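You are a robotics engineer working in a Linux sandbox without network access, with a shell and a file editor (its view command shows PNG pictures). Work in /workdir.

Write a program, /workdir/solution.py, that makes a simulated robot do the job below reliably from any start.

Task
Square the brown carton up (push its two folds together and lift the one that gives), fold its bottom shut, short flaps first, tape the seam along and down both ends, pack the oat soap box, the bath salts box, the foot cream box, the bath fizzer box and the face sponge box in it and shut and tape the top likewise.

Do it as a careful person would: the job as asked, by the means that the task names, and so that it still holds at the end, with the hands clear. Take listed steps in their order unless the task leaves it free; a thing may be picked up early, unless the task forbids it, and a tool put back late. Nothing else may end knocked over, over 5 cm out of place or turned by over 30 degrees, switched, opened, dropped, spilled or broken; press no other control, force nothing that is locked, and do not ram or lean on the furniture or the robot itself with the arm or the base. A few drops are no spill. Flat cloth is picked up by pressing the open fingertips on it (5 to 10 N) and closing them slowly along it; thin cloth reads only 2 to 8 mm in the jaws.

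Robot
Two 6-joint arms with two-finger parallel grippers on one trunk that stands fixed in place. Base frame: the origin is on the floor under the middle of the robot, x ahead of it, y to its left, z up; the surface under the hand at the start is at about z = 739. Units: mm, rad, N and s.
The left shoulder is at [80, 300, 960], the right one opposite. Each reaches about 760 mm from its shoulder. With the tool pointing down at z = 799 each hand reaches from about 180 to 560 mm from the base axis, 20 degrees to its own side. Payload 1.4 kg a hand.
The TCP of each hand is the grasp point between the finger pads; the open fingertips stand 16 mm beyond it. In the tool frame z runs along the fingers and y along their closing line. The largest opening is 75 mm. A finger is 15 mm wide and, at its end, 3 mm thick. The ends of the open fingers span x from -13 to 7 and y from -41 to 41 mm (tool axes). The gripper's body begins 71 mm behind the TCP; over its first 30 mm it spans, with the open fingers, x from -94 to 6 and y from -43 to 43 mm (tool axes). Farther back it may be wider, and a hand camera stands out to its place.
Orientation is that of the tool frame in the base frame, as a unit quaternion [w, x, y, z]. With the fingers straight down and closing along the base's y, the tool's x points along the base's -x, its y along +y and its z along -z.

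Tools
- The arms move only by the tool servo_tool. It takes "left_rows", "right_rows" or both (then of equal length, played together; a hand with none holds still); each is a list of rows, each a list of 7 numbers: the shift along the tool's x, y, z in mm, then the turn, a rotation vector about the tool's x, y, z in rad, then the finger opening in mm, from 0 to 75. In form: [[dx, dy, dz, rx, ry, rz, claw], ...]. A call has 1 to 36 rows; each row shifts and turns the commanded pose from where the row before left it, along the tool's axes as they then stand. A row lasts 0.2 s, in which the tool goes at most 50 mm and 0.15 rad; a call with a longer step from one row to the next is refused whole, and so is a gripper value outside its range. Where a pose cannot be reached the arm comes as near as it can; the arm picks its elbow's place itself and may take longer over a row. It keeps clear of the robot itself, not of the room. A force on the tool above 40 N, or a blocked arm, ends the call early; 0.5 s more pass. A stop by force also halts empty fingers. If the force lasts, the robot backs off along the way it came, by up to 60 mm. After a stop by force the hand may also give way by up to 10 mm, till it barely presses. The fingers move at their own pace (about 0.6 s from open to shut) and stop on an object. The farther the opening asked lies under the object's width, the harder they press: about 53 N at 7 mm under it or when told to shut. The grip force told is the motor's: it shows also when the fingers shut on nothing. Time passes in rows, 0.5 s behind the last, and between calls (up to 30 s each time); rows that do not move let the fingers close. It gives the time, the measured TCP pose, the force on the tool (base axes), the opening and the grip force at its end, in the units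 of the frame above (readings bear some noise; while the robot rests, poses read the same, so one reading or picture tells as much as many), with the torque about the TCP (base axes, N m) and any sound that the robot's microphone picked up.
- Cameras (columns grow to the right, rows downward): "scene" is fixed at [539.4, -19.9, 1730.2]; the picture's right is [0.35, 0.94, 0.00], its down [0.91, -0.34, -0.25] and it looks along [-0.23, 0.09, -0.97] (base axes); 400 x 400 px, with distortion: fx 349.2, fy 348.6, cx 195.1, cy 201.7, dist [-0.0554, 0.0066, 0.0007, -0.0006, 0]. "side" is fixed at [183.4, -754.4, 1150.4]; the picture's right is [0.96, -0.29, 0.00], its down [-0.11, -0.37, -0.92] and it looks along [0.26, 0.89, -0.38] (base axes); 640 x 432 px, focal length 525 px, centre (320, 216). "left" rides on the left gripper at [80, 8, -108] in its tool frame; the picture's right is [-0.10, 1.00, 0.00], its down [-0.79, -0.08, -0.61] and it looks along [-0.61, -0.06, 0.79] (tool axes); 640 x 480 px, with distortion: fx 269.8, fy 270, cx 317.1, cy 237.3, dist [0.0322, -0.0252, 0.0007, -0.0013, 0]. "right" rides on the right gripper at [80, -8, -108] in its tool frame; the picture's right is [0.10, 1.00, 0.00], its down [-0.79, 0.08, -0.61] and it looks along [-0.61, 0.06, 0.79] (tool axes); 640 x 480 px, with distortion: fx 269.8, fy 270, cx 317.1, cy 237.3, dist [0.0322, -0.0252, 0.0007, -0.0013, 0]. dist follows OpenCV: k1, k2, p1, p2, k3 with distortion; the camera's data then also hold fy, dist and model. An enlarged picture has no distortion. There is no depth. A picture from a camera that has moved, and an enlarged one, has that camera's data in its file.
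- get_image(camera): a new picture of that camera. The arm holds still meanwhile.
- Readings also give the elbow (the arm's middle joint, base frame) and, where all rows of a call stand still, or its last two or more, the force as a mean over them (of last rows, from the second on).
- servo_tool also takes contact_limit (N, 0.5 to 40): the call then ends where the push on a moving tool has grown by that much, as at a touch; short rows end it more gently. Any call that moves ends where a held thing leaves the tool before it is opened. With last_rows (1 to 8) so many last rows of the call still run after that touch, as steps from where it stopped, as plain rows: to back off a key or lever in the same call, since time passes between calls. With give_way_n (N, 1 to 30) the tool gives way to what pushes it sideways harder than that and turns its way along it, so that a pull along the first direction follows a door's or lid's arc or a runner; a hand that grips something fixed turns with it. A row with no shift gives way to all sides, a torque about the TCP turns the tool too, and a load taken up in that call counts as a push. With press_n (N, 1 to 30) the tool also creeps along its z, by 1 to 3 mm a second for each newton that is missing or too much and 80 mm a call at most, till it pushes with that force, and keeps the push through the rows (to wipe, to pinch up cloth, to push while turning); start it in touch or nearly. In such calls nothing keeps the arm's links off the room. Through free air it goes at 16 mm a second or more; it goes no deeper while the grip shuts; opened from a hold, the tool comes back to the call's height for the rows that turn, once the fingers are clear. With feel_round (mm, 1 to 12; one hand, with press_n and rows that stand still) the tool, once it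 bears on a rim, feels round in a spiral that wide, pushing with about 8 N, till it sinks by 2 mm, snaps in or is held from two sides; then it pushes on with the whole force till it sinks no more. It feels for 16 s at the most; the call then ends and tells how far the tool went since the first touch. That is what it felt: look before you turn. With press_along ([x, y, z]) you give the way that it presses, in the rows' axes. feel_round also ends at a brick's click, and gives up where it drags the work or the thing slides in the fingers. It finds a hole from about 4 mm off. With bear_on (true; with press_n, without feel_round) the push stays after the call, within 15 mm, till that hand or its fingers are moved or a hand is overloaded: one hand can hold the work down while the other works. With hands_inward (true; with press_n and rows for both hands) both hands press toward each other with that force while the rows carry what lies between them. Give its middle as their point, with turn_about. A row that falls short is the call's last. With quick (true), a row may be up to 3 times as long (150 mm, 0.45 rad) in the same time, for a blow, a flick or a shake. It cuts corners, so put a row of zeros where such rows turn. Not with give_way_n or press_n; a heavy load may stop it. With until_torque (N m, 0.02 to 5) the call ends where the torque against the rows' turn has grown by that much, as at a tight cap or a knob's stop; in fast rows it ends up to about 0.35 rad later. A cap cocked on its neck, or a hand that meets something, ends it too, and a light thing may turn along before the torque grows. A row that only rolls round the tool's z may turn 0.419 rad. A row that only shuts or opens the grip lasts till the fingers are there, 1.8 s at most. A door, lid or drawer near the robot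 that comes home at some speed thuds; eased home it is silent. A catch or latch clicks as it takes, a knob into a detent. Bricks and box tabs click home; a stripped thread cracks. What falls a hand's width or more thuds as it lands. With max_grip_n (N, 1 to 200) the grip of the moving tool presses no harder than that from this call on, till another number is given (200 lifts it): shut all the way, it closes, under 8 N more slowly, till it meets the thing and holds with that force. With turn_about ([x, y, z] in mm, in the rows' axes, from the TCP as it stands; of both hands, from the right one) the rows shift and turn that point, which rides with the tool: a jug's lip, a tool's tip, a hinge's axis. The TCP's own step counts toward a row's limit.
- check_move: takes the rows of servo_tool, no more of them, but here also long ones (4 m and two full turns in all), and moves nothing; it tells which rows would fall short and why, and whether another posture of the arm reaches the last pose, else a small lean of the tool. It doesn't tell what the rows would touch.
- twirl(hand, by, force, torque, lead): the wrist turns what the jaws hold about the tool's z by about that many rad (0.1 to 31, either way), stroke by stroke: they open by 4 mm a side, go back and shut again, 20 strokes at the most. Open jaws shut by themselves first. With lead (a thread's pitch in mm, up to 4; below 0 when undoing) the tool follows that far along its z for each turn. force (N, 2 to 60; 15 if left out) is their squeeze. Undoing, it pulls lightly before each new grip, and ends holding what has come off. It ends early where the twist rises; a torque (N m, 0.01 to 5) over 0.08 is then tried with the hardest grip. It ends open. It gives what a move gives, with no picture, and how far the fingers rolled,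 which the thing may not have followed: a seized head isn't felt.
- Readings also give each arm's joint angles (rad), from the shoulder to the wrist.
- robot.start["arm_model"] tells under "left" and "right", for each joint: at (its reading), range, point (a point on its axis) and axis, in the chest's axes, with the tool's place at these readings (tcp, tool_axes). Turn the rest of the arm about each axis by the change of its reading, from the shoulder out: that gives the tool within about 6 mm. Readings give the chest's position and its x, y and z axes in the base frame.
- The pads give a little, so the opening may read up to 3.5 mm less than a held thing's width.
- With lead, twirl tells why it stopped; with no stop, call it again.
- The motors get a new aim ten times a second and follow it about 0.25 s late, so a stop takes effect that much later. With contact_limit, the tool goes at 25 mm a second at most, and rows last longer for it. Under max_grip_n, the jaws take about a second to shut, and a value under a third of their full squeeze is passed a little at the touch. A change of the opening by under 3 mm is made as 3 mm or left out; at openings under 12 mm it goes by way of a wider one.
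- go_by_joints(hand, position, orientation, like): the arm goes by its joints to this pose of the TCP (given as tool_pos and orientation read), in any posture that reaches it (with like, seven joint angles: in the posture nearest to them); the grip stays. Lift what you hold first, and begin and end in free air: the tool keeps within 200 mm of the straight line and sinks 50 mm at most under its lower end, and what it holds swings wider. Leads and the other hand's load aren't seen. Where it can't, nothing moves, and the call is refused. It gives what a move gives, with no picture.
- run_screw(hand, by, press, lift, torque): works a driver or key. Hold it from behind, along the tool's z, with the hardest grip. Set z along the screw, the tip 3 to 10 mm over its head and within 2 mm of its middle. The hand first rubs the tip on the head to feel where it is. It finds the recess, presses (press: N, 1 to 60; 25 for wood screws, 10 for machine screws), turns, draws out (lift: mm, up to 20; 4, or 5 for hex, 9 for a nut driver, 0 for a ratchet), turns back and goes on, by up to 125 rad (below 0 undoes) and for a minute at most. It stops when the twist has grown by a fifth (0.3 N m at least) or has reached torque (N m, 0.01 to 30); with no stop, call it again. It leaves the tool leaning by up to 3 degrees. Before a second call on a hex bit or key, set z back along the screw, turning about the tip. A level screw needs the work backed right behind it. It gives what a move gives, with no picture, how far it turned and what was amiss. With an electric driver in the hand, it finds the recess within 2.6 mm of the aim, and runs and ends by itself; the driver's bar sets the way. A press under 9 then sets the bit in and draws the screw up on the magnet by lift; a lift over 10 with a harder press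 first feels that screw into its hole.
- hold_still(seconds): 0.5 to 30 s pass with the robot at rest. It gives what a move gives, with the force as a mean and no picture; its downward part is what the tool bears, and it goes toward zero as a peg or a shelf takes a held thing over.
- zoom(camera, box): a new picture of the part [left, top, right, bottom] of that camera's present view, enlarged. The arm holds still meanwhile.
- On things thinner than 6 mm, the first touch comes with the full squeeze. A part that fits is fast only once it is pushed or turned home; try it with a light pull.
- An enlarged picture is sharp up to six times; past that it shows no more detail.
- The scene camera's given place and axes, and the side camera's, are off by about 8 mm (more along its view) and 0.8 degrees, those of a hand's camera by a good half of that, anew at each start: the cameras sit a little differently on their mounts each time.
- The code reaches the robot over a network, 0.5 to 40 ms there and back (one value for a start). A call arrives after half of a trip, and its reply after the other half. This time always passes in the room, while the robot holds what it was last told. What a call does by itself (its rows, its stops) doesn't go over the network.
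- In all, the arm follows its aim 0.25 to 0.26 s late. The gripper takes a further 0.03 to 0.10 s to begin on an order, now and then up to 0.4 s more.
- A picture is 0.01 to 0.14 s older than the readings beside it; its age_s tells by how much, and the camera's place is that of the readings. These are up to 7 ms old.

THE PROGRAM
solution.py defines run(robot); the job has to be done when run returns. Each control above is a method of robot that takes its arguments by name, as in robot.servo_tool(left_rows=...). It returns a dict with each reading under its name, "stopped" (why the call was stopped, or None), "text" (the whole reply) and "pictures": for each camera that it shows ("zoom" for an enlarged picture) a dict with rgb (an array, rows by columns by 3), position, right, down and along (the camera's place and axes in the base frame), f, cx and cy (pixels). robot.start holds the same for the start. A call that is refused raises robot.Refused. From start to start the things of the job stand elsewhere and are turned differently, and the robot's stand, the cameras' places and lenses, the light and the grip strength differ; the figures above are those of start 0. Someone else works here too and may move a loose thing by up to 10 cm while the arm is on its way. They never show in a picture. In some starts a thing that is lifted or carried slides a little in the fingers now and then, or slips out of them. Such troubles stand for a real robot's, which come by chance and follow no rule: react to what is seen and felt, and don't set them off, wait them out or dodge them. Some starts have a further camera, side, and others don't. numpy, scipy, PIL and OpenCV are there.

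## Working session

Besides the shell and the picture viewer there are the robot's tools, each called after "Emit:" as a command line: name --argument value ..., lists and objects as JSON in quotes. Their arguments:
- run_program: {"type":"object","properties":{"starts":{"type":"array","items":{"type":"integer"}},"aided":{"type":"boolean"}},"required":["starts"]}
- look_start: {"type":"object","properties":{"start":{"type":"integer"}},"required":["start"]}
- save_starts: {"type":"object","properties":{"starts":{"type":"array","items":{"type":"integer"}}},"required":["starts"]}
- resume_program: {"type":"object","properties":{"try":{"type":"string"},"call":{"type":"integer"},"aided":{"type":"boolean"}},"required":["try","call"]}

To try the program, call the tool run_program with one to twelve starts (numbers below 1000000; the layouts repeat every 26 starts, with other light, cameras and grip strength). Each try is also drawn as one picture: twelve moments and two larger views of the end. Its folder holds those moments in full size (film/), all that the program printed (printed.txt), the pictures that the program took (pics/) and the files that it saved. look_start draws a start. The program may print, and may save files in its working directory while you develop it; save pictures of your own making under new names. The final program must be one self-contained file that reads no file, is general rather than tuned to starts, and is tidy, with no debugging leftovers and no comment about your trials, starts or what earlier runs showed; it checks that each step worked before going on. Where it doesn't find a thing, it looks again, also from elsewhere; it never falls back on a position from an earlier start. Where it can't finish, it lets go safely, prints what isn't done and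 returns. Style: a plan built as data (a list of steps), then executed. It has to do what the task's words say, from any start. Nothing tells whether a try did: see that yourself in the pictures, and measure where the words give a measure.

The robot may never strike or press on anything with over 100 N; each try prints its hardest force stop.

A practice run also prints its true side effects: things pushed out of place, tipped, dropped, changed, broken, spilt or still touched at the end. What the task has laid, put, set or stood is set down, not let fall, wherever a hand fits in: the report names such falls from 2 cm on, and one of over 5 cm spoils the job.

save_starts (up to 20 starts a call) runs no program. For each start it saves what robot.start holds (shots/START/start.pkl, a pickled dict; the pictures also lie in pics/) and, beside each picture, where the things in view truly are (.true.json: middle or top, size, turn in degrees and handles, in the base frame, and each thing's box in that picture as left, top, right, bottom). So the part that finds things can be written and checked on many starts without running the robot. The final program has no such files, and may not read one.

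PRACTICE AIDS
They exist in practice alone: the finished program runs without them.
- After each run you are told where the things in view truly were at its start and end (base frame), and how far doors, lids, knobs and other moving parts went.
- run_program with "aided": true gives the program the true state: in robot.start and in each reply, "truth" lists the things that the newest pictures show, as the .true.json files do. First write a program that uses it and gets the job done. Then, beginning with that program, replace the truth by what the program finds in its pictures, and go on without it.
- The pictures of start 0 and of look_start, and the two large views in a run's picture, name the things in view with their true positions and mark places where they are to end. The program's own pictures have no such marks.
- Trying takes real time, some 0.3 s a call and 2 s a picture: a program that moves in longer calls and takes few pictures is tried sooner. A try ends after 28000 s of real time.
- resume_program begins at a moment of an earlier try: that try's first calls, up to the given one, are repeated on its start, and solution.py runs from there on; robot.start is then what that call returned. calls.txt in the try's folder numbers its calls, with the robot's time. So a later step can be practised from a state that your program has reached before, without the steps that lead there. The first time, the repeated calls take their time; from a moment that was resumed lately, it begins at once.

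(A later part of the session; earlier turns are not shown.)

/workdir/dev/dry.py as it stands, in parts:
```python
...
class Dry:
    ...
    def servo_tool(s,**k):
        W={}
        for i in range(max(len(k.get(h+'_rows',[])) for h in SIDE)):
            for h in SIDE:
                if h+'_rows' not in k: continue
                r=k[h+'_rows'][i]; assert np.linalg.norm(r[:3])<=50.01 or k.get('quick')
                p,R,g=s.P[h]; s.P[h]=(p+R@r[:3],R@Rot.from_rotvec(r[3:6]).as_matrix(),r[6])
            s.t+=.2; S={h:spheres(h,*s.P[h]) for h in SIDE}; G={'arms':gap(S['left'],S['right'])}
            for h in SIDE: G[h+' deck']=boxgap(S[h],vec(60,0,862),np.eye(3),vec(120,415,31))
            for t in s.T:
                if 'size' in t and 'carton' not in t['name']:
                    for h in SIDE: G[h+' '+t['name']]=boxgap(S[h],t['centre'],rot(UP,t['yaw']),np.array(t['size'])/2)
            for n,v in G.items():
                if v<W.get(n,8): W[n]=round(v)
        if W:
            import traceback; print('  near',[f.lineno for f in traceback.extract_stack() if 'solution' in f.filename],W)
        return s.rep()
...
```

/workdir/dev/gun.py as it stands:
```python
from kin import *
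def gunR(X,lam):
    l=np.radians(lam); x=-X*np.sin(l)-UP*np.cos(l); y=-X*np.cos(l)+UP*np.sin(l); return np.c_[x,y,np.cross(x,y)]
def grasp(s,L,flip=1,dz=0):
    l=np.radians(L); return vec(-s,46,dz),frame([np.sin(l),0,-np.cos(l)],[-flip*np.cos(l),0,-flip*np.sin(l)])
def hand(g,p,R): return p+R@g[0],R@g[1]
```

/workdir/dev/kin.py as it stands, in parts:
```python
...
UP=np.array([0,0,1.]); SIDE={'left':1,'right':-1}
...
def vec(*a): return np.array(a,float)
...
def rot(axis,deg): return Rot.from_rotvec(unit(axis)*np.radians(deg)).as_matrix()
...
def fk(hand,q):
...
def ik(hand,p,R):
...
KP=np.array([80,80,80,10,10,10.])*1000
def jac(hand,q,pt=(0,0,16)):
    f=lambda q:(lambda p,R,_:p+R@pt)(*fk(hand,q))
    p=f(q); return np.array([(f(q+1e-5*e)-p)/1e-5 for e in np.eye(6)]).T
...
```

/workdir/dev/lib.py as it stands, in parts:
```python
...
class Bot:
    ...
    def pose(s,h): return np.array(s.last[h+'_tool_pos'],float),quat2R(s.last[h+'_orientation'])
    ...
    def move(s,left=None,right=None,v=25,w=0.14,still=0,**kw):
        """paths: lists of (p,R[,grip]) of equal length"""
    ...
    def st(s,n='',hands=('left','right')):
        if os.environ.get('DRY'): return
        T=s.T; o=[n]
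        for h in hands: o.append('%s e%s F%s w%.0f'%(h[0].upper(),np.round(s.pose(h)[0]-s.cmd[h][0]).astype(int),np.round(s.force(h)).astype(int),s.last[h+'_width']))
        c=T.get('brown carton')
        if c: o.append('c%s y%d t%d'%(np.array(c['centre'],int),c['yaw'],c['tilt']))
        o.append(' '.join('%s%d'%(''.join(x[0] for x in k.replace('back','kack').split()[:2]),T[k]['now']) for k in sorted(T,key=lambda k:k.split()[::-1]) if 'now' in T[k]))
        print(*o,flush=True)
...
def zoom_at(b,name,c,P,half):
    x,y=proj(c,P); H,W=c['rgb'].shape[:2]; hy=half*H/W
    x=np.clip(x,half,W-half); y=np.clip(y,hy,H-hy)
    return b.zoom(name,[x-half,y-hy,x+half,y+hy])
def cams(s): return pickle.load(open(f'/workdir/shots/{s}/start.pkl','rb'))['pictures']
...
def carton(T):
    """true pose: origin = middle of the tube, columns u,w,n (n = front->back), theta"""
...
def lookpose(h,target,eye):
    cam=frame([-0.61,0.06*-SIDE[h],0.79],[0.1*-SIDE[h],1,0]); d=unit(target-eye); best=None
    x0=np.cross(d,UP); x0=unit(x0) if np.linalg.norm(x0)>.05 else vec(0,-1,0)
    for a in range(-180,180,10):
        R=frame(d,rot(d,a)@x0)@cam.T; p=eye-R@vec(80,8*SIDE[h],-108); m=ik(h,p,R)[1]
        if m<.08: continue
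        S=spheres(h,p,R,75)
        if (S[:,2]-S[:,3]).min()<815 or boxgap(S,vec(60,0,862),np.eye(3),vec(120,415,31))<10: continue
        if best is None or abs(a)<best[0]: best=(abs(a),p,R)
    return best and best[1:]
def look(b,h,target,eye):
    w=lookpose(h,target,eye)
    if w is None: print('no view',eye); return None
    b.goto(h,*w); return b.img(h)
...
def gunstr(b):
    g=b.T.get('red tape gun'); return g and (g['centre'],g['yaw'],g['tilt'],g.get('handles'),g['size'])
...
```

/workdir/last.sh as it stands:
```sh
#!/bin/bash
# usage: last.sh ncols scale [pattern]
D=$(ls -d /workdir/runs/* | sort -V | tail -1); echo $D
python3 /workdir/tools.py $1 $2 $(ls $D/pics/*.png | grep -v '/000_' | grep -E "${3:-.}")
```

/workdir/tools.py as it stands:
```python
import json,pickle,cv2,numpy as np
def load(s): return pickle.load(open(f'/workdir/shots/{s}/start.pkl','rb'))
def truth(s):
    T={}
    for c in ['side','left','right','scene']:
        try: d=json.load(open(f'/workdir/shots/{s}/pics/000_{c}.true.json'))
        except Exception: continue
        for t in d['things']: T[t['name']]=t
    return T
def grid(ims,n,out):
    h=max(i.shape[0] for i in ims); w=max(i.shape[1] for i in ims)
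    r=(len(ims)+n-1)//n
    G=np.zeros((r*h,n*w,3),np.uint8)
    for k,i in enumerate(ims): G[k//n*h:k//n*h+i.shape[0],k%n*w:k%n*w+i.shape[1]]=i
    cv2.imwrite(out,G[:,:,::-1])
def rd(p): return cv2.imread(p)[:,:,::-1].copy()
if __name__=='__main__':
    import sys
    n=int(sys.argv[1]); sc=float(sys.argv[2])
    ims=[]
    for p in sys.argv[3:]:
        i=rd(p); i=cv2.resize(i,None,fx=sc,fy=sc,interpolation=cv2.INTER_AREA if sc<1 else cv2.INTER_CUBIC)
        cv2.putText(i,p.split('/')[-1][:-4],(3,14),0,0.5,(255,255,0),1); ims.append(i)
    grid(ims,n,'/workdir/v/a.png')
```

View /workdir/v/a.png

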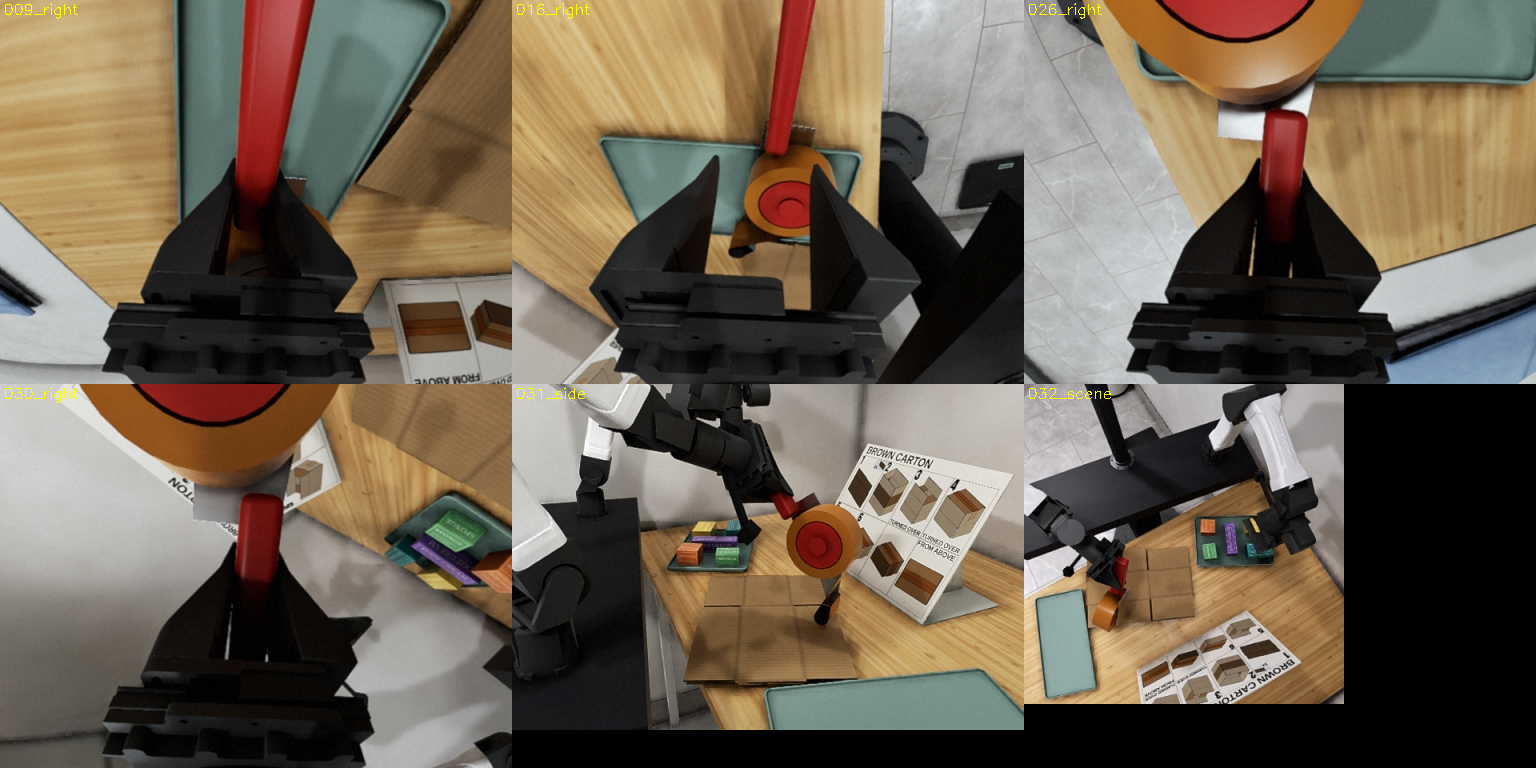

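```bash
cd /workdir && cat >> dev/gun.py <<'EOF'
COM=vec(-125,55,-3); WG=5.0
def gunwp(g,p,R,F=vec(0,0,0)):
    t,Q=hand(g,p,R); q=ik('right',t,Q)[0]
    tau=jac('right',q,g[1].T@(COM-g[0])).T@(UP*WG)+jac('right',q,g[1].T@(-g[0])).T@F
    return fk('right',q+tau/KP)[:2]
def roller(b,g):
    t,Q=b.pose('right'); R=Q@g[1].T; return t-R@g[0],R
EOF
cat > solution.py <<'EOF'
import sys; sys.path.insert(0,'/workdir/dev')
from lib import *
from gun import *
def run(robot):
    b=Bot(robot); h='right'; C=cams(0)
    g=grasp(195,22,-1); X=rot(UP,135)@vec(1,0,0); p=vec(450,-230,764); R=gunR(X,25)
    def snap(n):
        r=roller(b,g)[0]; zoom_at(b,'side',C['side'],r,70); zoom_at(b,'left',im,r,130); b.st(n,[h]); print('   ',r,b.last['right_ft_torque'],gunstr(b),[k for k in b.T if 'tape' in k])
    b.move(right=gunwp(g,p+UP*40,R))
    im=look(b,'left',vec(410,-190,770),vec(500,0,880)); snap('above')
    b.move(right=gunwp(g,p,R,-UP*6),v=10,still=2); snap('press')
    b.move(right=gunwp(g,p+X*50,R,-UP*6),v=10,still=2); snap('50')
    b.move(right=gunwp(g,p+X*120,R,-UP*6),v=10,still=2); snap('120')
    b.move(right=gunwp(g,p+X*170+UP*25,R),v=10,still=2); snap('lift')
EOF
python3 dev/dry.py 0 20 24
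```

```text
no view [500.   0. 880.]Traceback (most recent call last):
  File "/workdir/dev/dry.py", line 43, in <module>
    runpy.run_path('/workdir/solution.py')['run'](Dry(int(sys.argv[1]))); print('dry ok')
    ~~~~~~~~~~~~~~~~~~~~~~~~~~~~~~~~~~~~~~~~~~~~~^^^^^^^^^^^^^^^^^^^^^^^
  File "/workdir/solution.py", line 10, in run
    im=look(b,'left',vec(410,-190,770),vec(500,0,880)); snap('above')
                                                        ~~~~^^^^^^^^^
  File "/workdir/solution.py", line 8, in snap
    r=roller(b,g)[0]; zoom_at(b,'side',C['side'],r,70); zoom_at(b,'left',im,r,130); b.st(n,[h]); print('   ',r,b.last['right_ft_torque'],gunstr(b),[k for k in b.T if 'tape' in k])
                                                        ~~~~~~~^^^^^^^^^^^^^^^^^^^
  File "/workdir/dev/lib.py", line 91, in zoom_at
    x,y=proj(c,P); H,W=c['rgb'].shape[:2]; hy=half*H/W
        ~~~~^^^^^
  File "/workdir/dev/lib.py", line 86, in proj
    d=np.asarray(P,float)-c['position']; z=d@c['along']; x=d@c['right']/z; y=d@c['down']/z
                          ~^^^^^^^^^^^^
TypeError: 'NoneType' object is not subscriptable
```

```bash
cd /workdir && python3 - <<'EOF'
import sys; sys.path.insert(0,'dev')
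from lib import *
for e in [(450,50,900),(420,80,900),(400,60,880),(380,100,900),(440,80,950),(350,60,880),(420,40,860)]:
    print(e,lookpose('left',vec(410,-190,730),vec(*e)) is not None)
EOF
```

```text
(450, 50, 900) False
(420, 80, 900) False
(400, 60, 880) False
(380, 100, 900) False
(440, 80, 950) True
(350, 60, 880) False
(420, 40, 860) False
```

```bash
cd /workdir && sed -i 's/min()<815 or/min()<790 or/' dev/lib.py && sed -i 's/vec(410,-190,770),vec(500,0,880)/vec(410,-190,830),vec(460,20,900)/' solution.py && python3 dev/dry.py 0 20 24
```

```text
    [ 501.1 -226.9  859.2] [0.01, 0.03, -0.03] ([424.0, -166.0, 945.0], -47.0, 88, [[377.0, -117.0, 1011.0]], [307.0, 125.0, 58.0]) ['red tape gun']
  near [11] {'left red tape gun': -8, 'right red tape gun': -30}
    [ 438.3 -230.2  754.4] [0.01, 0.03, -0.03] ([424.0, -166.0, 945.0], -47.0, 88, [[377.0, -117.0, 1011.0]], [307.0, 125.0, 58.0]) ['red tape gun']
  near [12] {'left red tape gun': -8, 'right red tape gun': -30}
    [ 403.6 -196.5  754.7] [0.01, 0.03, -0.03] ([424.0, -166.0, 945.0], -47.0, 88, [[377.0, -117.0, 1011.0]], [307.0, 125.0, 58.0]) ['red tape gun']
  near [13] {'left red tape gun': -8, 'right red tape gun': -30}
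    [ 356.3 -149.2  755.7] [0.01, 0.03, -0.03] ([424.0, -166.0, 945.0], -47.0, 88, [[377.0, -117.0, 1011.0]], [307.0, 125.0, 58.0]) ['red tape gun']
  near [14] {'left red tape gun': -8, 'right red tape gun': -21}
    [360.8 -84.1 830.2] [0.01, 0.03, -0.03] ([424.0, -166.0, 945.0], -47.0, 88, [[377.0, -117.0, 1011.0]], [307.0, 125.0, 58.0]) ['red tape gun']
dry ok
```

```bash
cd /workdir && sed -i "s/if 'size' in t and 'carton' not in t\['name'\]:/if 'size' in t and 'carton' not in t['name'] and t.get('tilt',0)<20:/" dev/dry.py && sed -i 's/vec(460,20,900)/vec(490,70,900)/' solution.py && python3 dev/dry.py 0 20 24 | cut -c1-100
```

```text
    [ 501.1 -226.9  859.2] [0.01, 0.03, -0.03] ([424.0, -166.0, 945.0], -47.0, 88, [[377.0, -117.0, 
    [ 438.3 -230.2  754.4] [0.01, 0.03, -0.03] ([424.0, -166.0, 945.0], -47.0, 88, [[377.0, -117.0, 
    [ 403.6 -196.5  754.7] [0.01, 0.03, -0.03] ([424.0, -166.0, 945.0], -47.0, 88, [[377.0, -117.0, 
    [ 356.3 -149.2  755.7] [0.01, 0.03, -0.03] ([424.0, -166.0, 945.0], -47.0, 88, [[377.0, -117.0, 
    [360.8 -84.1 830.2] [0.01, 0.03, -0.03] ([424.0, -166.0, 945.0], -47.0, 88, [[377.0, -117.0, 101
dry ok
```

Emit:
resume_program --try "020_start0" --call 24 --aided true

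```text
start 0: the program ran to its end; ended at 44 s after 17 calls; force stops 0; side effects: parcel gun is still touched; picture: runs/021_start0/film.png
truly, at the start (base frame, mm): brown carton middle [398.0, -30.0, 741.0], turned -106.0 degrees; oat soap box middle [334.0, 368.0, 762.0], turned -111.0 degrees; brown carton inside top [355.0, -18.0, 818.0], turned -106.0 degrees; bath salts box middle [418.0, 337.0, 765.0], turned -106.0 degrees; foot cream box middle [344.0, 260.0, 762.0], turned 163.0 degrees; bath fizzer box middle [274.0, 200.0, 766.0], turned 157.0 degrees; face sponge box middle [359.0, 172.0, 761.0], turned 166.0 degrees; gift tray middle [348.0, 273.0, 746.0], turned 161.0 degrees; brown carton left bottom flap middle [326.0, 27.0, 748.0], turned to 0.0 degrees (shut 90.0, open 0.0); brown carton front bottom flap middle [313.0, -6.0, 741.0], turned to 0.0 degrees (shut 90.0, open 0.0); brown carton back bottom flap middle [272.0, -151.0, 750.0], turned to 0.0 degrees (shut 90.0, open 0.0); brown carton left wall middle [408.0, 4.0, 748.0], turned to 2.0 degrees (shut 90.0, open 0.0); brown carton right bottom flap middle [267.0, -185.0, 744.0], turned to -0.0 degrees (shut 90.0, open 0.0); brown carton back wall middle [358.0, -174.0, 750.0], turned to 178.0 degrees (shut 90.0, open 0.0); brown carton right wall middle [348.0, -208.0, 744.0], turned to 2.0 degrees (shut 90.0, open 0.0); brown carton left top flap middle [489.0, -19.0, 748.0], turned to 0.0 degrees (shut 90.0, open 0.0)
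truly, at the end (base frame, mm): oat soap box middle [334.0, 368.0, 762.0], turned -111.0 degrees; brown carton inside top [355.0, -18.0, 818.0], turned -106.0 degrees; bath salts box middle [418.0, 337.0, 765.0], turned -106.0 degrees; foot cream box middle [344.0, 260.0, 762.0], turned 163.0 degrees; bath fizzer box middle [274.0, 200.0, 766.0], turned 157.0 degrees; face sponge box middle [359.0, 172.0, 761.0], turned 166.0 degrees; red tape gun middle [324.0, -103.0, 955.0], turned -32.0 degrees; brown carton front top flap middle [484.0, -54.0, 741.0], turned to 0.0 degrees (shut 90.0, open 0.0); brown carton left top flap middle [489.0, -19.0, 748.0], turned to 0.0 degrees (shut 90.0, open 0.0); brown carton left wall middle [408.0, 4.0, 748.0], turned to 2.0 degrees (shut 90.0, open 0.0); brown carton back top flap middle [444.0, -198.0, 750.0], turned to 0.4 degrees (shut 90.0, open 0.0); brown carton back wall middle [358.0, -174.0, 750.0], turned to 178.0 degrees (shut 90.0, open 0.0); brown carton left bottom flap middle [326.0, 27.0, 748.0], turned to 0.0 degrees (shut 90.0, open 0.0); brown carton front bottom flap middle [313.0, -6.0, 741.0], turned to 0.0 degrees (shut 90.0, open 0.0); brown carton right top flap middle [430.0, -231.0, 744.0], turned to 0.0 degrees (shut 90.0, open 0.0); brown carton right wall middle [348.0, -208.0, 744.0], turned to 2.0 degrees (shut 90.0, open 0.0)
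truly, parts that move: brown carton left bottom flap turns from 90 (shut) to 0 (open) degrees: 0 at the start, 0 to 0 on the way, 0 at the end; brown carton front bottom flap turns from 90 (shut) to 0 (open) degrees: 0 at the start, 0 to 0 on the way, 0 at the end; brown carton back bottom flap turns from 90 (shut) to 0 (open) degrees: 0 at the start, 0 to 0 on the way, 0 at the end; brown carton left wall turns from 90 (shut) to 0 (open) degrees: 2 at the start, 2 to 2 on the way, 2 at the end; brown carton right bottom flap turns from 90 (shut) to 0 (open) degrees: -0 at the start, -0 to -0 on the way, -0 at the end; brown carton back wall turns from 90 (shut) to 0 (open) degrees: 178 at the start, 178 to 178 on the way, 178 at the end; brown carton right wall turns from 90 (shut) to 0 (open) degrees: 2 at the start, 2 to 2 on the way, 2 at the end; brown carton left top flap turns from 90 (shut) to 0 (open) degrees: 0 at the start, 0 to 0 on the way, 0 at the end
above R e[-15  -3 -43] F[ 0  0 -4] w22 fb0 lb0 kt0 ft0 lt0 rt0 kw178 lw2 rw2
    [ 454.2 -229.4  808.1] [0.15, 0.21, -0.01] ([444.0, -230.0, 970.0], -34.0, 95, [[399.0, -195.0, 1047.0]], [307.0, 125.0, 58.0]) ['red tape gun']
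press R e[-4 -1 -5] F[ 0 -1  0] w22 fb0 lb0 kt0 ft0 lt0 rt0 kw178 lw2 rw2
    [ 427.9 -230.4  748.5] [0.04, 0.15, 0.0] ([432.0, -232.0, 911.0], -41.0, 92, [[393.0, -196.0, 990.0]], [307.0, 125.0, 58.0]) ['red tape gun']
50 R e[-2 -3 -6] F[1 0 0] w22 fb0 lb0 kt0 ft0 lt0 rt0 kw178 lw2 rw2
    [ 398.1 -202.6  749.2] [-0.07, 0.0, 0.05] ([400.0, -199.0, 912.0], -42.0, 92, [[360.0, -162.0, 990.0]], [307.0, 125.0, 58.0]) ['red tape gun']
120 R e[-1 -3 -5] F[ 1 -1 -1] w22 kb0 fb0 lb0 kt0 ft0 lt0 rt0 kw178 lw2
    [ 352.6 -155.3  751.2] [-0.07, 0.01, 0.0] ([351.0, -148.0, 913.0], -41.0, 92, [[311.0, -111.0, 991.0]], [307.0, 125.0, 58.0]) ['red tape gun']
lift R e[ -7  -6 -34] F[ 0  0 -4] w22 fb0 lb0 kt0 ft0 lt0 rt0 kw178 lw2 rw2
    [ 334.6 -103.8  794.1] [0.09, 0.2, 0.03] ([324.0, -103.0, 955.0], -32.0, 96, [[280.0, -70.0, 1033.0]], [307.0, 125.0, 58.0]) ['red tape gun']
```

```bash
cd /workdir && ./last.sh 4 0.6 zoom
```

```text
/workdir/runs/021_start0
```

View /workdir/v/a.png

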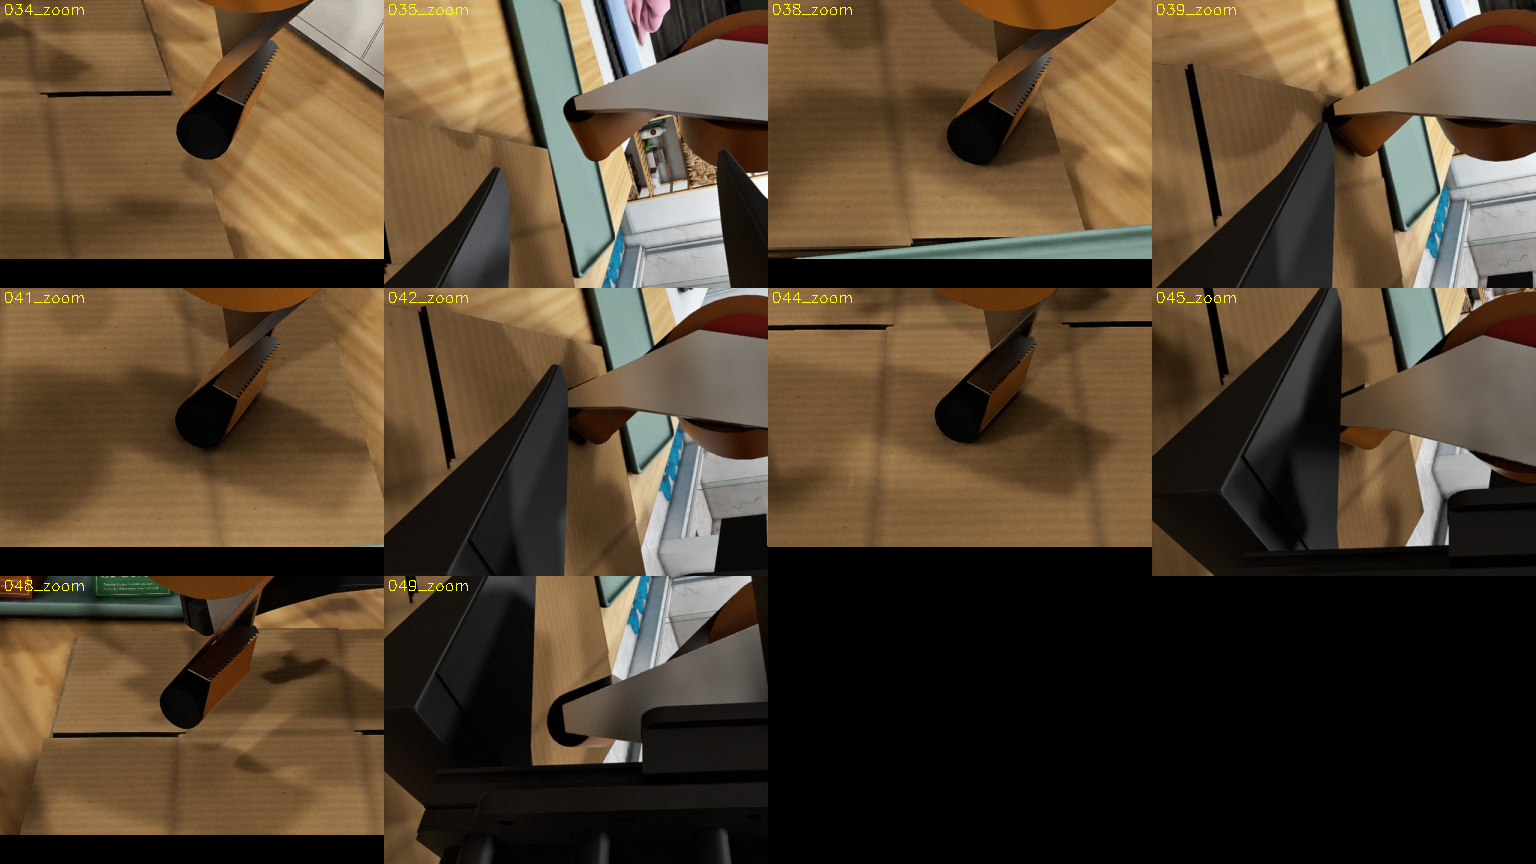

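```bash
cd /workdir && cat > solution.py <<'EOF'
import sys; sys.path.insert(0,'/workdir/dev')
from lib import *
from gun import *
def run(robot):
    b=Bot(robot); h='right'; C=cams(0)
    g=grasp(195,22,-1); X=rot(UP,135)@vec(1,0,0); p=vec(450,-230,755); R=gunR(X,25)
    def snap(n):
        r=roller(b,g)[0]; zoom_at(b,'side',C['side'],r,80); b.st(n,[h]); print('   ',r,b.last['right_ft_torque'],gunstr(b)[:4],[k for k in b.T if 'tape' in k and 'gun' not in k])
    b.move(right=gunwp(g,p+UP*40,R))
    b.move(right=gunwp(g,p,R,-UP*12),v=10,still=4)
    b.move(right=gunwp(g,p+X*40,R,-UP*12),v=8,still=2); snap('12N')
    b.move(right=gunwp(g,p+X*40,R,-UP*22),v=10,still=4)
    b.move(right=gunwp(g,p+X*80,R,-UP*22),v=8,still=2); snap('22N')
    R=gunR(X,60)
    b.move(right=gunwp(g,p+X*80,R,-UP*10),v=15,still=4)
    b.move(right=gunwp(g,p+X*120,R,-UP*10),v=8,still=2); snap('60deg')
    b.move(right=gunwp(g,p+X*150+UP*35,R),v=10,still=2); snap('lift')
EOF
python3 dev/dry.py 0 20 24 | cut -c1-100
```

```text
    [ 338.  -217.   697.8] [0.01, 0.03, -0.03] ([424.0, -166.0, 945.0], -47.0, 88, [[377.0, -117.0, 
  near [12] {'right deck': 6}
  near [13] {'right deck': -11}
    [ 192.8 -244.5  654.9] [0.01, 0.03, -0.03] ([424.0, -166.0, 945.0], -47.0, 88, [[377.0, -117.0, 
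  near [15] {'right deck': -11}
  near [16] {'right deck': -24}
    [ 351.4 -120.3  728.1] [0.01, 0.03, -0.03] ([424.0, -166.0, 945.0], -47.0, 88, [[377.0, -117.0, 
  near [17] {'right deck': -21}
    [ 349.3 -123.5  807.1] [0.01, 0.03, -0.03] ([424.0, -166.0, 945.0], -47.0, 88, [[377.0, -117.0, 
dry ok
```

```bash
cd /workdir && sed -i 's/X=rot(UP,135)/X=rot(UP,112)/; s/R=gunR(X,25)/R=gunR(X,15)/' solution.py && python3 dev/dry.py 0 20 24 | cut -c1-100
```

```text
    [ 364.2 -217.3  705.8] [0.01, 0.03, -0.03] ([424.0, -166.0, 945.0], -47.0, 88, [[377.0, -117.0, 
    [ 250.5 -238.1  666.9] [0.01, 0.03, -0.03] ([424.0, -166.0, 945.0], -47.0, 88, [[377.0, -117.0, 
    [404.4 -79.9 723.3] [0.01, 0.03, -0.03] ([424.0, -166.0, 945.0], -47.0, 88, [[377.0, -117.0, 101
    [395.7 -97.  811.9] [0.01, 0.03, -0.03] ([424.0, -166.0, 945.0], -47.0, 88, [[377.0, -117.0, 101
dry ok
```

Emit:
resume_program --try "020_start0" --call 24 --aided true

```text
start 0: the program ran to its end; ended at 52 s after 12 calls; force stops 0; side effects: parcel gun is still touched; picture: runs/022_start0/film.png
truly, at the start (base frame, mm): brown carton middle [398.0, -30.0, 741.0], turned -106.0 degrees; oat soap box middle [334.0, 368.0, 762.0], turned -111.0 degrees; brown carton inside top [355.0, -18.0, 818.0], turned -106.0 degrees; bath salts box middle [418.0, 337.0, 765.0], turned -106.0 degrees; foot cream box middle [344.0, 260.0, 762.0], turned 163.0 degrees; bath fizzer box middle [274.0, 200.0, 766.0], turned 157.0 degrees; face sponge box middle [359.0, 172.0, 761.0], turned 166.0 degrees; gift tray middle [348.0, 273.0, 746.0], turned 161.0 degrees; brown carton left bottom flap middle [326.0, 27.0, 748.0], turned to 0.0 degrees (shut 90.0, open 0.0); brown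 carton front bottom flap middle [313.0, -6.0, 741.0], turned to 0.0 degrees (shut 90.0, open 0.0); brown carton back bottom flap middle [272.0, -151.0, 750.0], turned to 0.0 degrees (shut 90.0, open 0.0); brown carton left wall middle [408.0, 4.0, 748.0], turned to 2.0 degrees (shut 90.0, open 0.0); brown carton right bottom flap middle [267.0, -185.0, 744.0], turned to -0.0 degrees (shut 90.0, open 0.0); brown carton back wall middle [358.0, -174.0, 750.0], turned to 178.0 degrees (shut 90.0, open 0.0); brown carton right wall middle [348.0, -208.0, 744.0], turned to 2.0 degrees (shut 90.0, open 0.0); brown carton left top flap middle [489.0, -19.0, 748.0], turned to 0.0 degrees (shut 90.0, open 0.0)
truly, at the end (base frame, mm): brown carton middle [398.0, -30.0, 741.0], turned -106.0 degrees; oat soap box middle [334.0, 368.0, 762.0], turned -111.0 degrees; brown carton inside top [355.0, -18.0, 818.0], turned -106.0 degrees; bath salts box middle [418.0, 337.0, 765.0], turned -106.0 degrees; foot cream box middle [344.0, 260.0, 762.0], turned 163.0 degrees; bath fizzer box middle [274.0, 200.0, 766.0], turned 157.0 degrees; face sponge box middle [359.0, 172.0, 761.0], turned 166.0 degrees; red tape gun middle [350.0, -9.0, 916.0], turned -65.0 degrees; brown carton left bottom flap middle [326.0, 27.0, 748.0], turned to 0.0 degrees (shut 90.0, open 0.0); brown carton front bottom flap middle [313.0, -6.0, 741.0], turned to 0.0 degrees (shut 90.0, open 0.0); brown carton left wall middle [408.0, 4.0, 748.0], turned to 2.0 degrees (shut 90.0, open 0.0); gift tray middle [348.0, 273.0, 746.0], turned 161.0 degrees; brown carton left top flap middle [489.0, -19.0, 748.0], turned to 0.0 degrees (shut 90.0, open 0.0); brown carton front top flap middle [484.0, -54.0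, 741.0], turned to 0.0 degrees (shut 90.0, open 0.0); brown carton back bottom flap middle [272.0, -151.0, 750.0], turned to 0.0 degrees (shut 90.0, open 0.0); brown carton back wall middle [358.0, -174.0, 750.0], turned to 178.0 degrees (shut 90.0, open 0.0)
truly, parts that move: brown carton left bottom flap turns from 90 (shut) to 0 (open) degrees: 0 at the start, 0 to 0 on the way, 0 at the end; brown carton front bottom flap turns from 90 (shut) to 0 (open) degrees: 0 at the start, 0 to 0 on the way, 0 at the end; brown carton back bottom flap turns from 90 (shut) to 0 (open) degrees: 0 at the start, 0 to 0 on the way, 0 at the end; brown carton left wall turns from 90 (shut) to 0 (open) degrees: 2 at the start, 2 to 2 on the way, 2 at the end; brown carton right bottom flap turns from 90 (shut) to 0 (open) degrees: -0 at the start, -0 to -0 on the way, -0 at the end; brown carton back wall turns from 90 (shut) to 0 (open) degrees: 178 at the start, 178 to 178 on the way, 178 at the end; brown carton right wall turns from 90 (shut) to 0 (open) degrees: 2 at the start, 2 to 2 on the way, 2 at the end; brown carton left top flap turns from 90 (shut) to 0 (open) degrees: 0 at the start, 0 to 0 on the way, 0 at the end
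12N R e[30  0 47] F[ 1 -2  6] w22 c[398 -30 745] y-106 t2 kb0 rb0 kt0 ft0 rt0 kw178 rw2
    [ 430.8 -217.2  749. ] [-0.31, -0.12, 0.03] ([437.0, -231.0, 912.0], -59.0, 93, [[416.0, -191.0, 996.0]]) []
22N R e[80 15 98] F[ 2 -2 14] w22 c[398 -30 745] y-106 t2 kb0 rb0 kt0 ft0 rt0 kw178 rw2
    [ 412.6 -211.6  743.4] [-0.87, -0.42, 0.03] ([421.0, -209.0, 912.0], -65.0, 92, [[401.0, -162.0, 993.0]]) []
60deg R e[  1 -17   7] F[-1  0  5] w22 c[398 -30 741] y-106 t0 kb0 fb0 lb0 ft0 lt0 kw178 lw2
    [ 404.1 -121.9  751.1] [-0.98, -0.29, 0.07] ([362.0, -43.0, 880.0], -66.0, 93, [[326.0, 39.0, 912.0]]) []
lift R e[ -1   3 -17] F[ 0  0 -4] w22 c[398 -30 741] y-106 t0 kb0 fb0 lb0 ft0 lt0 kw178 lw2
    [394.1 -90.2 790.7] [0.32, 0.17, 0.02] ([350.0, -9.0, 916.0], -65.0, 94, [[314.0, 71.0, 952.0]]) []
```

```bash
cd /workdir && ./last.sh 4 0.6 zoom
```

```text
/workdir/runs/022_start0
```

View /workdir/v/a.png

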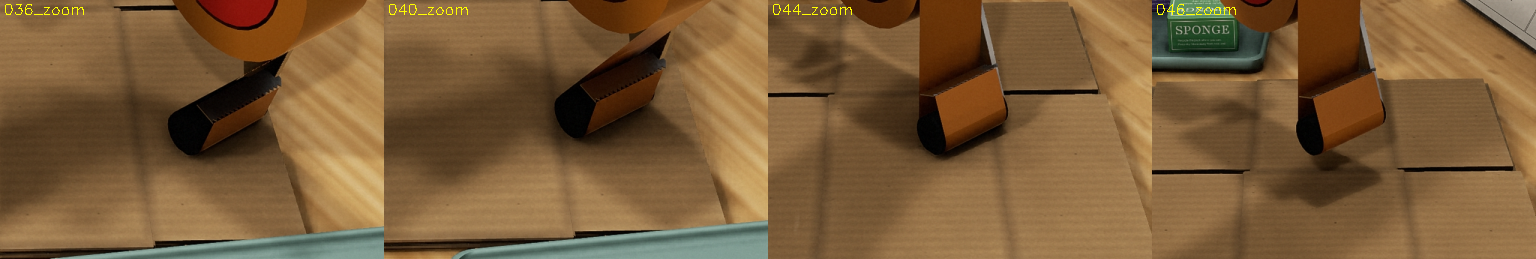

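```bash
cd /workdir && cat > solution.py <<'EOF'
import sys; sys.path.insert(0,'/workdir/dev')
from lib import *
from gun import *
def run(robot):
    b=Bot(robot); h='right'; C=cams(0)
    g=grasp(195,22,-1); X=rot(UP,164)@vec(1,0,0); p=vec(440,-5,752); R=gunR(X,10)
    def snap(n):
        r=roller(b,g)[0]; zoom_at(b,'side',C['side'],r,70); b.st(n,[h]); print('   ',r,b.last['right_ft_torque'],gunstr(b)[:4],[k for k in b.T if 'tape' in k and 'gun' not in k])
    b.move(right=gunwp(g,p+UP*40,R))
    b.move(right=gunwp(g,p,R,-UP*8),v=10,still=4)
    b.move(right=gunwp(g,p+X*70,R,-UP*8),v=8,still=2); snap('endwall')
    b.move(right=gunwp(g,p+X*70+UP*40,R),v=10,still=2); snap('lift')
    X=rot(UP,115)@vec(1,0,0); p=vec(420,-200,755); R=gunR(X,-25)
    b.move(right=gunwp(g,p+UP*40,R))
    b.move(right=gunwp(g,p,R,-UP*6),v=10,still=4)
    b.move(right=gunwp(g,p+X*30,R,-UP*6),v=8,still=2); snap('-25')
    R=gunR(X,-44)
    b.move(right=gunwp(g,p+X*30,R,-UP*6),v=15,still=4); snap('-44')
    R=gunR(X,-10)
    b.move(right=gunwp(g,p+X*80,R,-UP*6),v=10,still=2); snap('back')
EOF
python3 dev/dry.py 0 20 24 | cut -c1-100
```

```text
    [359.7  -2.7 733.7] [0.01, 0.03, -0.03] ([424.0, -166.0, 945.0], -47.0, 88, [[377.0, -117.0, 101
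    [411.8  41.7 836.6] [0.01, 0.03, -0.03] ([424.0, -166.0, 945.0], -47.0, 88, [[377.0, -117.0, 101
    [ 424.4 -191.4  746.9] [0.01, 0.03, -0.03] ([424.0, -166.0, 945.0], -47.0, 88, [[377.0, -117.0, 
    [ 431.4 -194.2  736.7] [0.01, 0.03, -0.03] ([424.0, -166.0, 945.0], -47.0, 88, [[377.0, -117.0, 
    [ 389.4 -140.3  748.3] [0.01, 0.03, -0.03] ([424.0, -166.0, 945.0], -47.0, 88, [[377.0, -117.0, 
dry ok
```

Emit:
resume_program --try "020_start0" --call 24 --aided true

```text
start 0: the program ran to its end; ended at 56 s after 14 calls; force stops 0; side effects: parcel gun is still touched; picture: runs/023_start0/film.png
truly, at the start (base frame, mm): brown carton middle [398.0, -30.0, 741.0], turned -106.0 degrees; oat soap box middle [334.0, 368.0, 762.0], turned -111.0 degrees; brown carton inside top [355.0, -18.0, 818.0], turned -106.0 degrees; bath salts box middle [418.0, 337.0, 765.0], turned -106.0 degrees; foot cream box middle [344.0, 260.0, 762.0], turned 163.0 degrees; bath fizzer box middle [274.0, 200.0, 766.0], turned 157.0 degrees; face sponge box middle [359.0, 172.0, 761.0], turned 166.0 degrees; gift tray middle [348.0, 273.0, 746.0], turned 161.0 degrees; brown carton left bottom flap middle [326.0, 27.0, 748.0], turned to 0.0 degrees (shut 90.0, open 0.0); brown carton front bottom flap middle [313.0, -6.0, 741.0], turned to 0.0 degrees (shut 90.0, open 0.0); brown carton back bottom flap middle [272.0, -151.0, 750.0], turned to 0.0 degrees (shut 90.0, open 0.0); brown carton left wall middle [408.0, 4.0, 748.0], turned to 2.0 degrees (shut 90.0, open 0.0); brown carton right bottom flap middle [267.0, -185.0, 744.0], turned to -0.0 degrees (shut 90.0, open 0.0); brown carton back wall middle [358.0, -174.0, 750.0], turned to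 178.0 degrees (shut 90.0, open 0.0); brown carton right wall middle [348.0, -208.0, 744.0], turned to 2.0 degrees (shut 90.0, open 0.0); brown carton left top flap middle [489.0, -19.0, 748.0], turned to 0.0 degrees (shut 90.0, open 0.0)
truly, at the end (base frame, mm): brown carton middle [398.0, -30.0, 741.0], turned -106.0 degrees; oat soap box middle [334.0, 368.0, 762.0], turned -111.0 degrees; brown carton inside top [355.0, -18.0, 818.0], turned -106.0 degrees; bath salts box middle [418.0, 337.0, 765.0], turned -106.0 degrees; foot cream box middle [344.0, 260.0, 762.0], turned 163.0 degrees; bath fizzer box middle [274.0, 200.0, 766.0], turned 157.0 degrees; face sponge box middle [359.0, 172.0, 761.0], turned 166.0 degrees; red tape gun middle [424.0, -203.0, 895.0], turned 79.0 degrees; gift tray middle [348.0, 273.0, 746.0], turned 161.0 degrees; brown carton back top flap middle [444.0, -198.0, 750.0], turned to 0.4 degrees (shut 90.0, open 0.0); brown carton back wall middle [358.0, -174.0, 750.0], turned to 178.0 degrees (shut 90.0, open 0.0); brown carton right wall middle [348.0, -208.0, 744.0], turned to 2.0 degrees (shut 90.0, open 0.0); brown carton back bottom flap middle [272.0, -151.0, 750.0], turned to 0.0 degrees (shut 90.0, open 0.0); brown carton right bottom flap middle [267.0, -185.0, 744.0], turned to -0.0 degrees (shut 90.0, open 0.0); brown carton front top flap middle [484.0, -54.0, 741.0], turned to 0.0 degrees (shut 90.0, open 0.0); brown carton left top flap middle [489.0, -19.0, 747.0], turned to 0.3 degrees (shut 90.0, open 0.0)
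truly, parts that move: brown carton left bottom flap turns from 90 (shut) to 0 (open) degrees: 0 at the start, 0 to 0 on the way, 0 at the end; brown carton front bottom flap turns from 90 (shut) to 0 (open) degrees: 0 at the start, 0 to 0 on the way, 0 at the end; brown carton back bottom flap turns from 90 (shut) to 0 (open) degrees: 0 at the start, 0 to 0 on the way, 0 at the end; brown carton left wall turns from 90 (shut) to 0 (open) degrees: 2 at the start, 2 to 2 on the way, 2 at the end; brown carton right bottom flap turns from 90 (shut) to 0 (open) degrees: -0 at the start, -0 to -0 on the way, -0 at the end; brown carton back wall turns from 90 (shut) to 0 (open) degrees: 178 at the start, 178 to 178 on the way, 178 at the end; brown carton right wall turns from 90 (shut) to 0 (open) degrees: 2 at the start, 2 to 2 on the way, 2 at the end; brown carton left top flap turns from 90 (shut) to 0 (open) degrees: 0 at the start, 0 to 0.3 on the way, 0.3 at the end
endwall R e[16  8 26] F[ 0 -1  3] w22 c[398 -30 741] y-106 t0 kb0 fb0 lb0 ft0 lt0 kw178 lw2
    [395.1  15.8 758.8] [-0.02, -0.11, 0.01] ([420.0, 6.0, 911.0], 3.0, 95, [[378.0, 9.0, 997.0]]) []
lift R e[-11  -9 -40] F[-2 -1 -4] w22 c[398 -30 741] y-106 t0 kb0 fb0 lb0 ft0 lt0 kw178 lw2
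    [374.4  16.8 795.2] [0.08, 0.11, 0.03] ([405.0, 7.0, 943.0], 3.0, 94, [[369.0, 11.0, 1031.0]]) []
-25 R e[ 4  2 17] F[ 0 -1  4] w22 c[398 -30 745] y-106 t2 kb0 rb0 kt0 ft0 kw178 rw2
    [ 432.1 -180.8  769.2] [0.59, 0.31, 0.01] ([464.0, -283.0, 876.0], 94.0, 98, [[460.0, -306.0, 968.0]]) ['tape tray']
-44 R e[-4  8 22] F[-1  0  7] w22 c[398 -30 745] y-106 t2 kb0 rb0 kt0 ft0 kw178 rw2
    [ 421.2 -176.4  773.3] [0.62, 0.53, 0.05] ([467.0, -296.0, 837.0], 106.0, 98, [[478.0, -345.0, 918.0]]) ['tape tray']
back R e[ 5  4 13] F[1 0 1] w22 c[398 -30 741] y-106 t0 kb0 rb0 kt0 ft0 lt0 kw178 rw2
    [ 399.4 -125.7  764.7] [0.47, 0.11, 0.02] ([424.0, -203.0, 895.0], 79.0, 97, [[413.0, -208.0, 989.0]]) []
```

```bash
cd /workdir && ./last.sh 3 0.7 zoom
```

```text
/workdir/runs/023_start0
```

View /workdir/v/a.png

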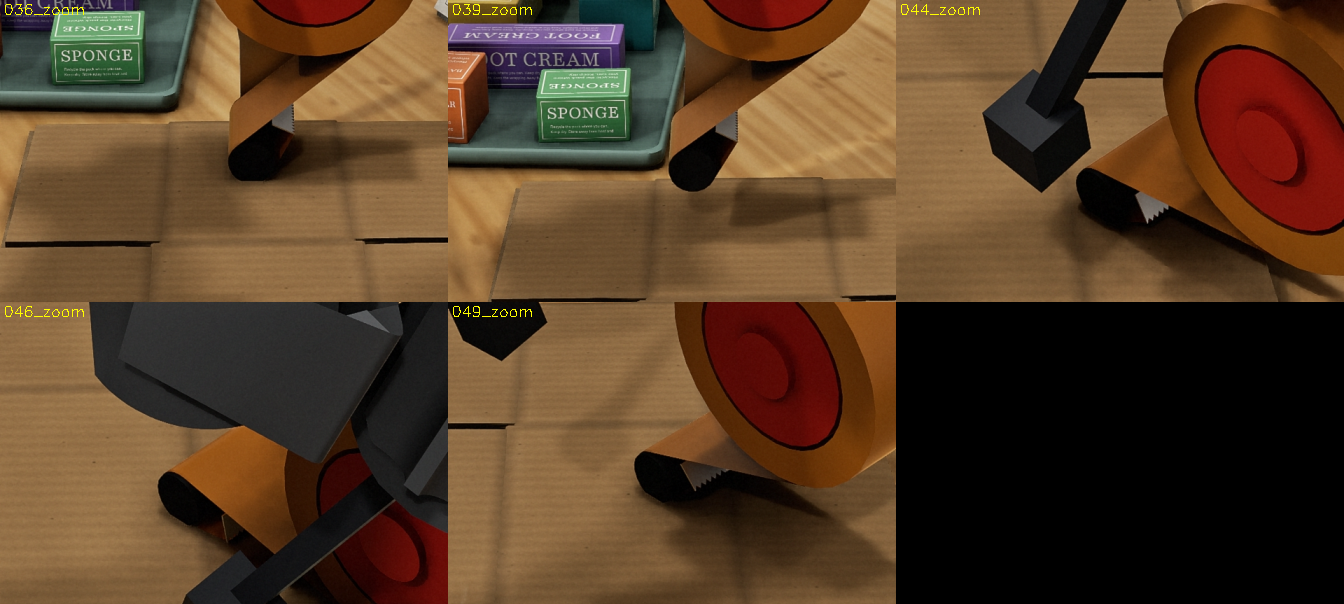

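```bash
cd /workdir
cat runs/013_start4/printed.txt | cut -c1-200; cat runs/013_start4/calls.txt | awk '{printf "%s:%s ",$1,$4}'; ls runs/013_start4/pics/*.png | tr '\n' ' '; ls runs/013_start4/film
```

```text
pop L e[  8  41 -30] F[ 0 13  1] w0 R e[ 11 -48 -25] F[ -2 -12   0] w0 c[ 421 -102  738] y-94 t0 kb0 fb0 lb0 rb0 lt0 rt0 kw173 lw6 rw6
15 L e[  5  26 -17] F[0 9 1] w0 R e[  7 -32 -15] F[-1 -8  0] w0 c[ 421 -102  743] y-94 t3 kb0 fb0 lb0 rb0 lt0 rt0 kw171 lw8 rw8
30 L e[  4  21 -12] F[1 6 0] w0 R e[  8 -31 -12] F[  2 -10   0] w0 c[423 -99 753] y-94 t8 kb0 fb0 lb0 rb0 lt0 rt0 kw171 lw8 rw8
45 L e[ 3 16 -7] F[1 8 3] w0 R e[ 16 -38  -8] F[ 0 -9  2] w0 c[425 -95 762] y-93 t12 kb0 fb0 lb0 rb0 lt0 rt0 kw171 lw8 rw8
60 L e[ 3 17 -8] F[0 4 0] w0 R e[  7 -15  -6] F[ 0 -3  1] w0 c[428 -99 738] y-97 t0 kb0 fb0 lb0 rb0 lt0 rt0 kw123 lw56 rw56
75 L e[ 3 16 -7] F[1 4 0] w0 R e[ 7 -8  1] F[ 0 -3  2] w0 c[ 427 -100  739] y-98 t0 kb0 fb0 lb0 rb0 lt0 rt0 kw105 lw74 rw74
90 L e[ 2 13 -6] F[ 0  3 -1] w0 R e[ 5 -2  4] F[ 1 -2  3] w0 c[ 425 -104  740] y-99 t1 kb0 fb0 lb0 rb0 lt0 rt0 kw87 lw92 rw92
free L e[ 1  7 -3] F[0 2 0] w0 R e[-1  0  0] F[-1  2  0] w0 c[ 426 -109  739] y-98 t0 kb0 fb0 lb0 rb0 kt0 lt0 kw147 lw33 rw33
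free L e[-1 -1 -3] F[ 3  0 -1] w0 R e[-1  1  0] F[-1  1  0] w0 c[ 424 -110  738] y-98 t0 kb0 fb0 lb0 rb0 ft0 lt0 kw147 lw32 rw32
10s L e[-1 -1 -4] F[1 0 0] w0 R e[-1  1  0] F[-1  0  0] w0 c[ 424 -110  738] y-98 t0 kb0 fb0 lb0 rb0 ft0 lt0 kw147 lw32 rw32
1:go_by_joints 2:go_by_joints 3:servo_tool 4:servo_tool 5:servo_tool 6:servo_tool 7:servo_tool 8:servo_tool 9:servo_tool 10:servo_tool 11:servo_tool 12:get_image 13:servo_tool 14:servo_tool 15:servo_tool 16:servo_tool 17:servo_tool 18:servo_tool 19:get_image 20:get_image 21:servo_tool 22:get_image 23:servo_tool 24:servo_tool 25:get_image 26:hold_still runs/013_start4/pics/000_left.png runs/013_start4/pics/000_right.png runs/013_start4/pics/000_scene.png runs/013_start4/pics/000_side.png runs/013_start4/pics/014_scene.png runs/013_start4/pics/022_side.png runs/013_start4/pics/023_scene.png runs/013_start4/pics/025_side.png runs/013_start4/pics/028_scene.png 00_0s.png
01_5s.png
02_5s.png
03_11s.png
04_15s.png
05_21s.png
06_21s.png
07_24s.png
08_29s.png
09_39s.png
10_39s.png
11_39s.png
```

```bash
cd /workdir && python3 tools.py 2 1 runs/013_start4/pics/022_side.png runs/013_start4/film/06_21s.png; python3 - <<'EOF'
import pickle,sys; sys.path.insert(0,'dev')
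from lib import *
D=pickle.load(open('runs/013_start4/state.pkl','rb'))
for k in D:
    if 19<k[0]<21.5: print(np.round(k),[ (h,D[k][0][h][0],np.round(D[k][0][h][1][:,2],2).tolist(),np.round(D[k][0][h][1][:,0],2).tolist()) for h in SIDE])
EOF
```

```text
[  19.  406.   16.  757.  388. -349.  852.] [('left', array([402.2,   0.4, 764.8]), [0.1, -0.73, -0.68], [-0.99, -0.01, -0.12]), ('right', array([ 372.2, -311.6,  860.4]), [0.34, 0.67, -0.66], [-0.94, 0.28, -0.19])]
[  21.  405.   19.  757.  381. -298.  877.] [('left', array([402.3,   1.2, 764.3]), [0.1, -0.72, -0.68], [-0.99, -0.01, -0.12]), ('right', array([ 373.5, -283.3,  882.3]), [0.33, 0.66, -0.67], [-0.94, 0.28, -0.2])]
```

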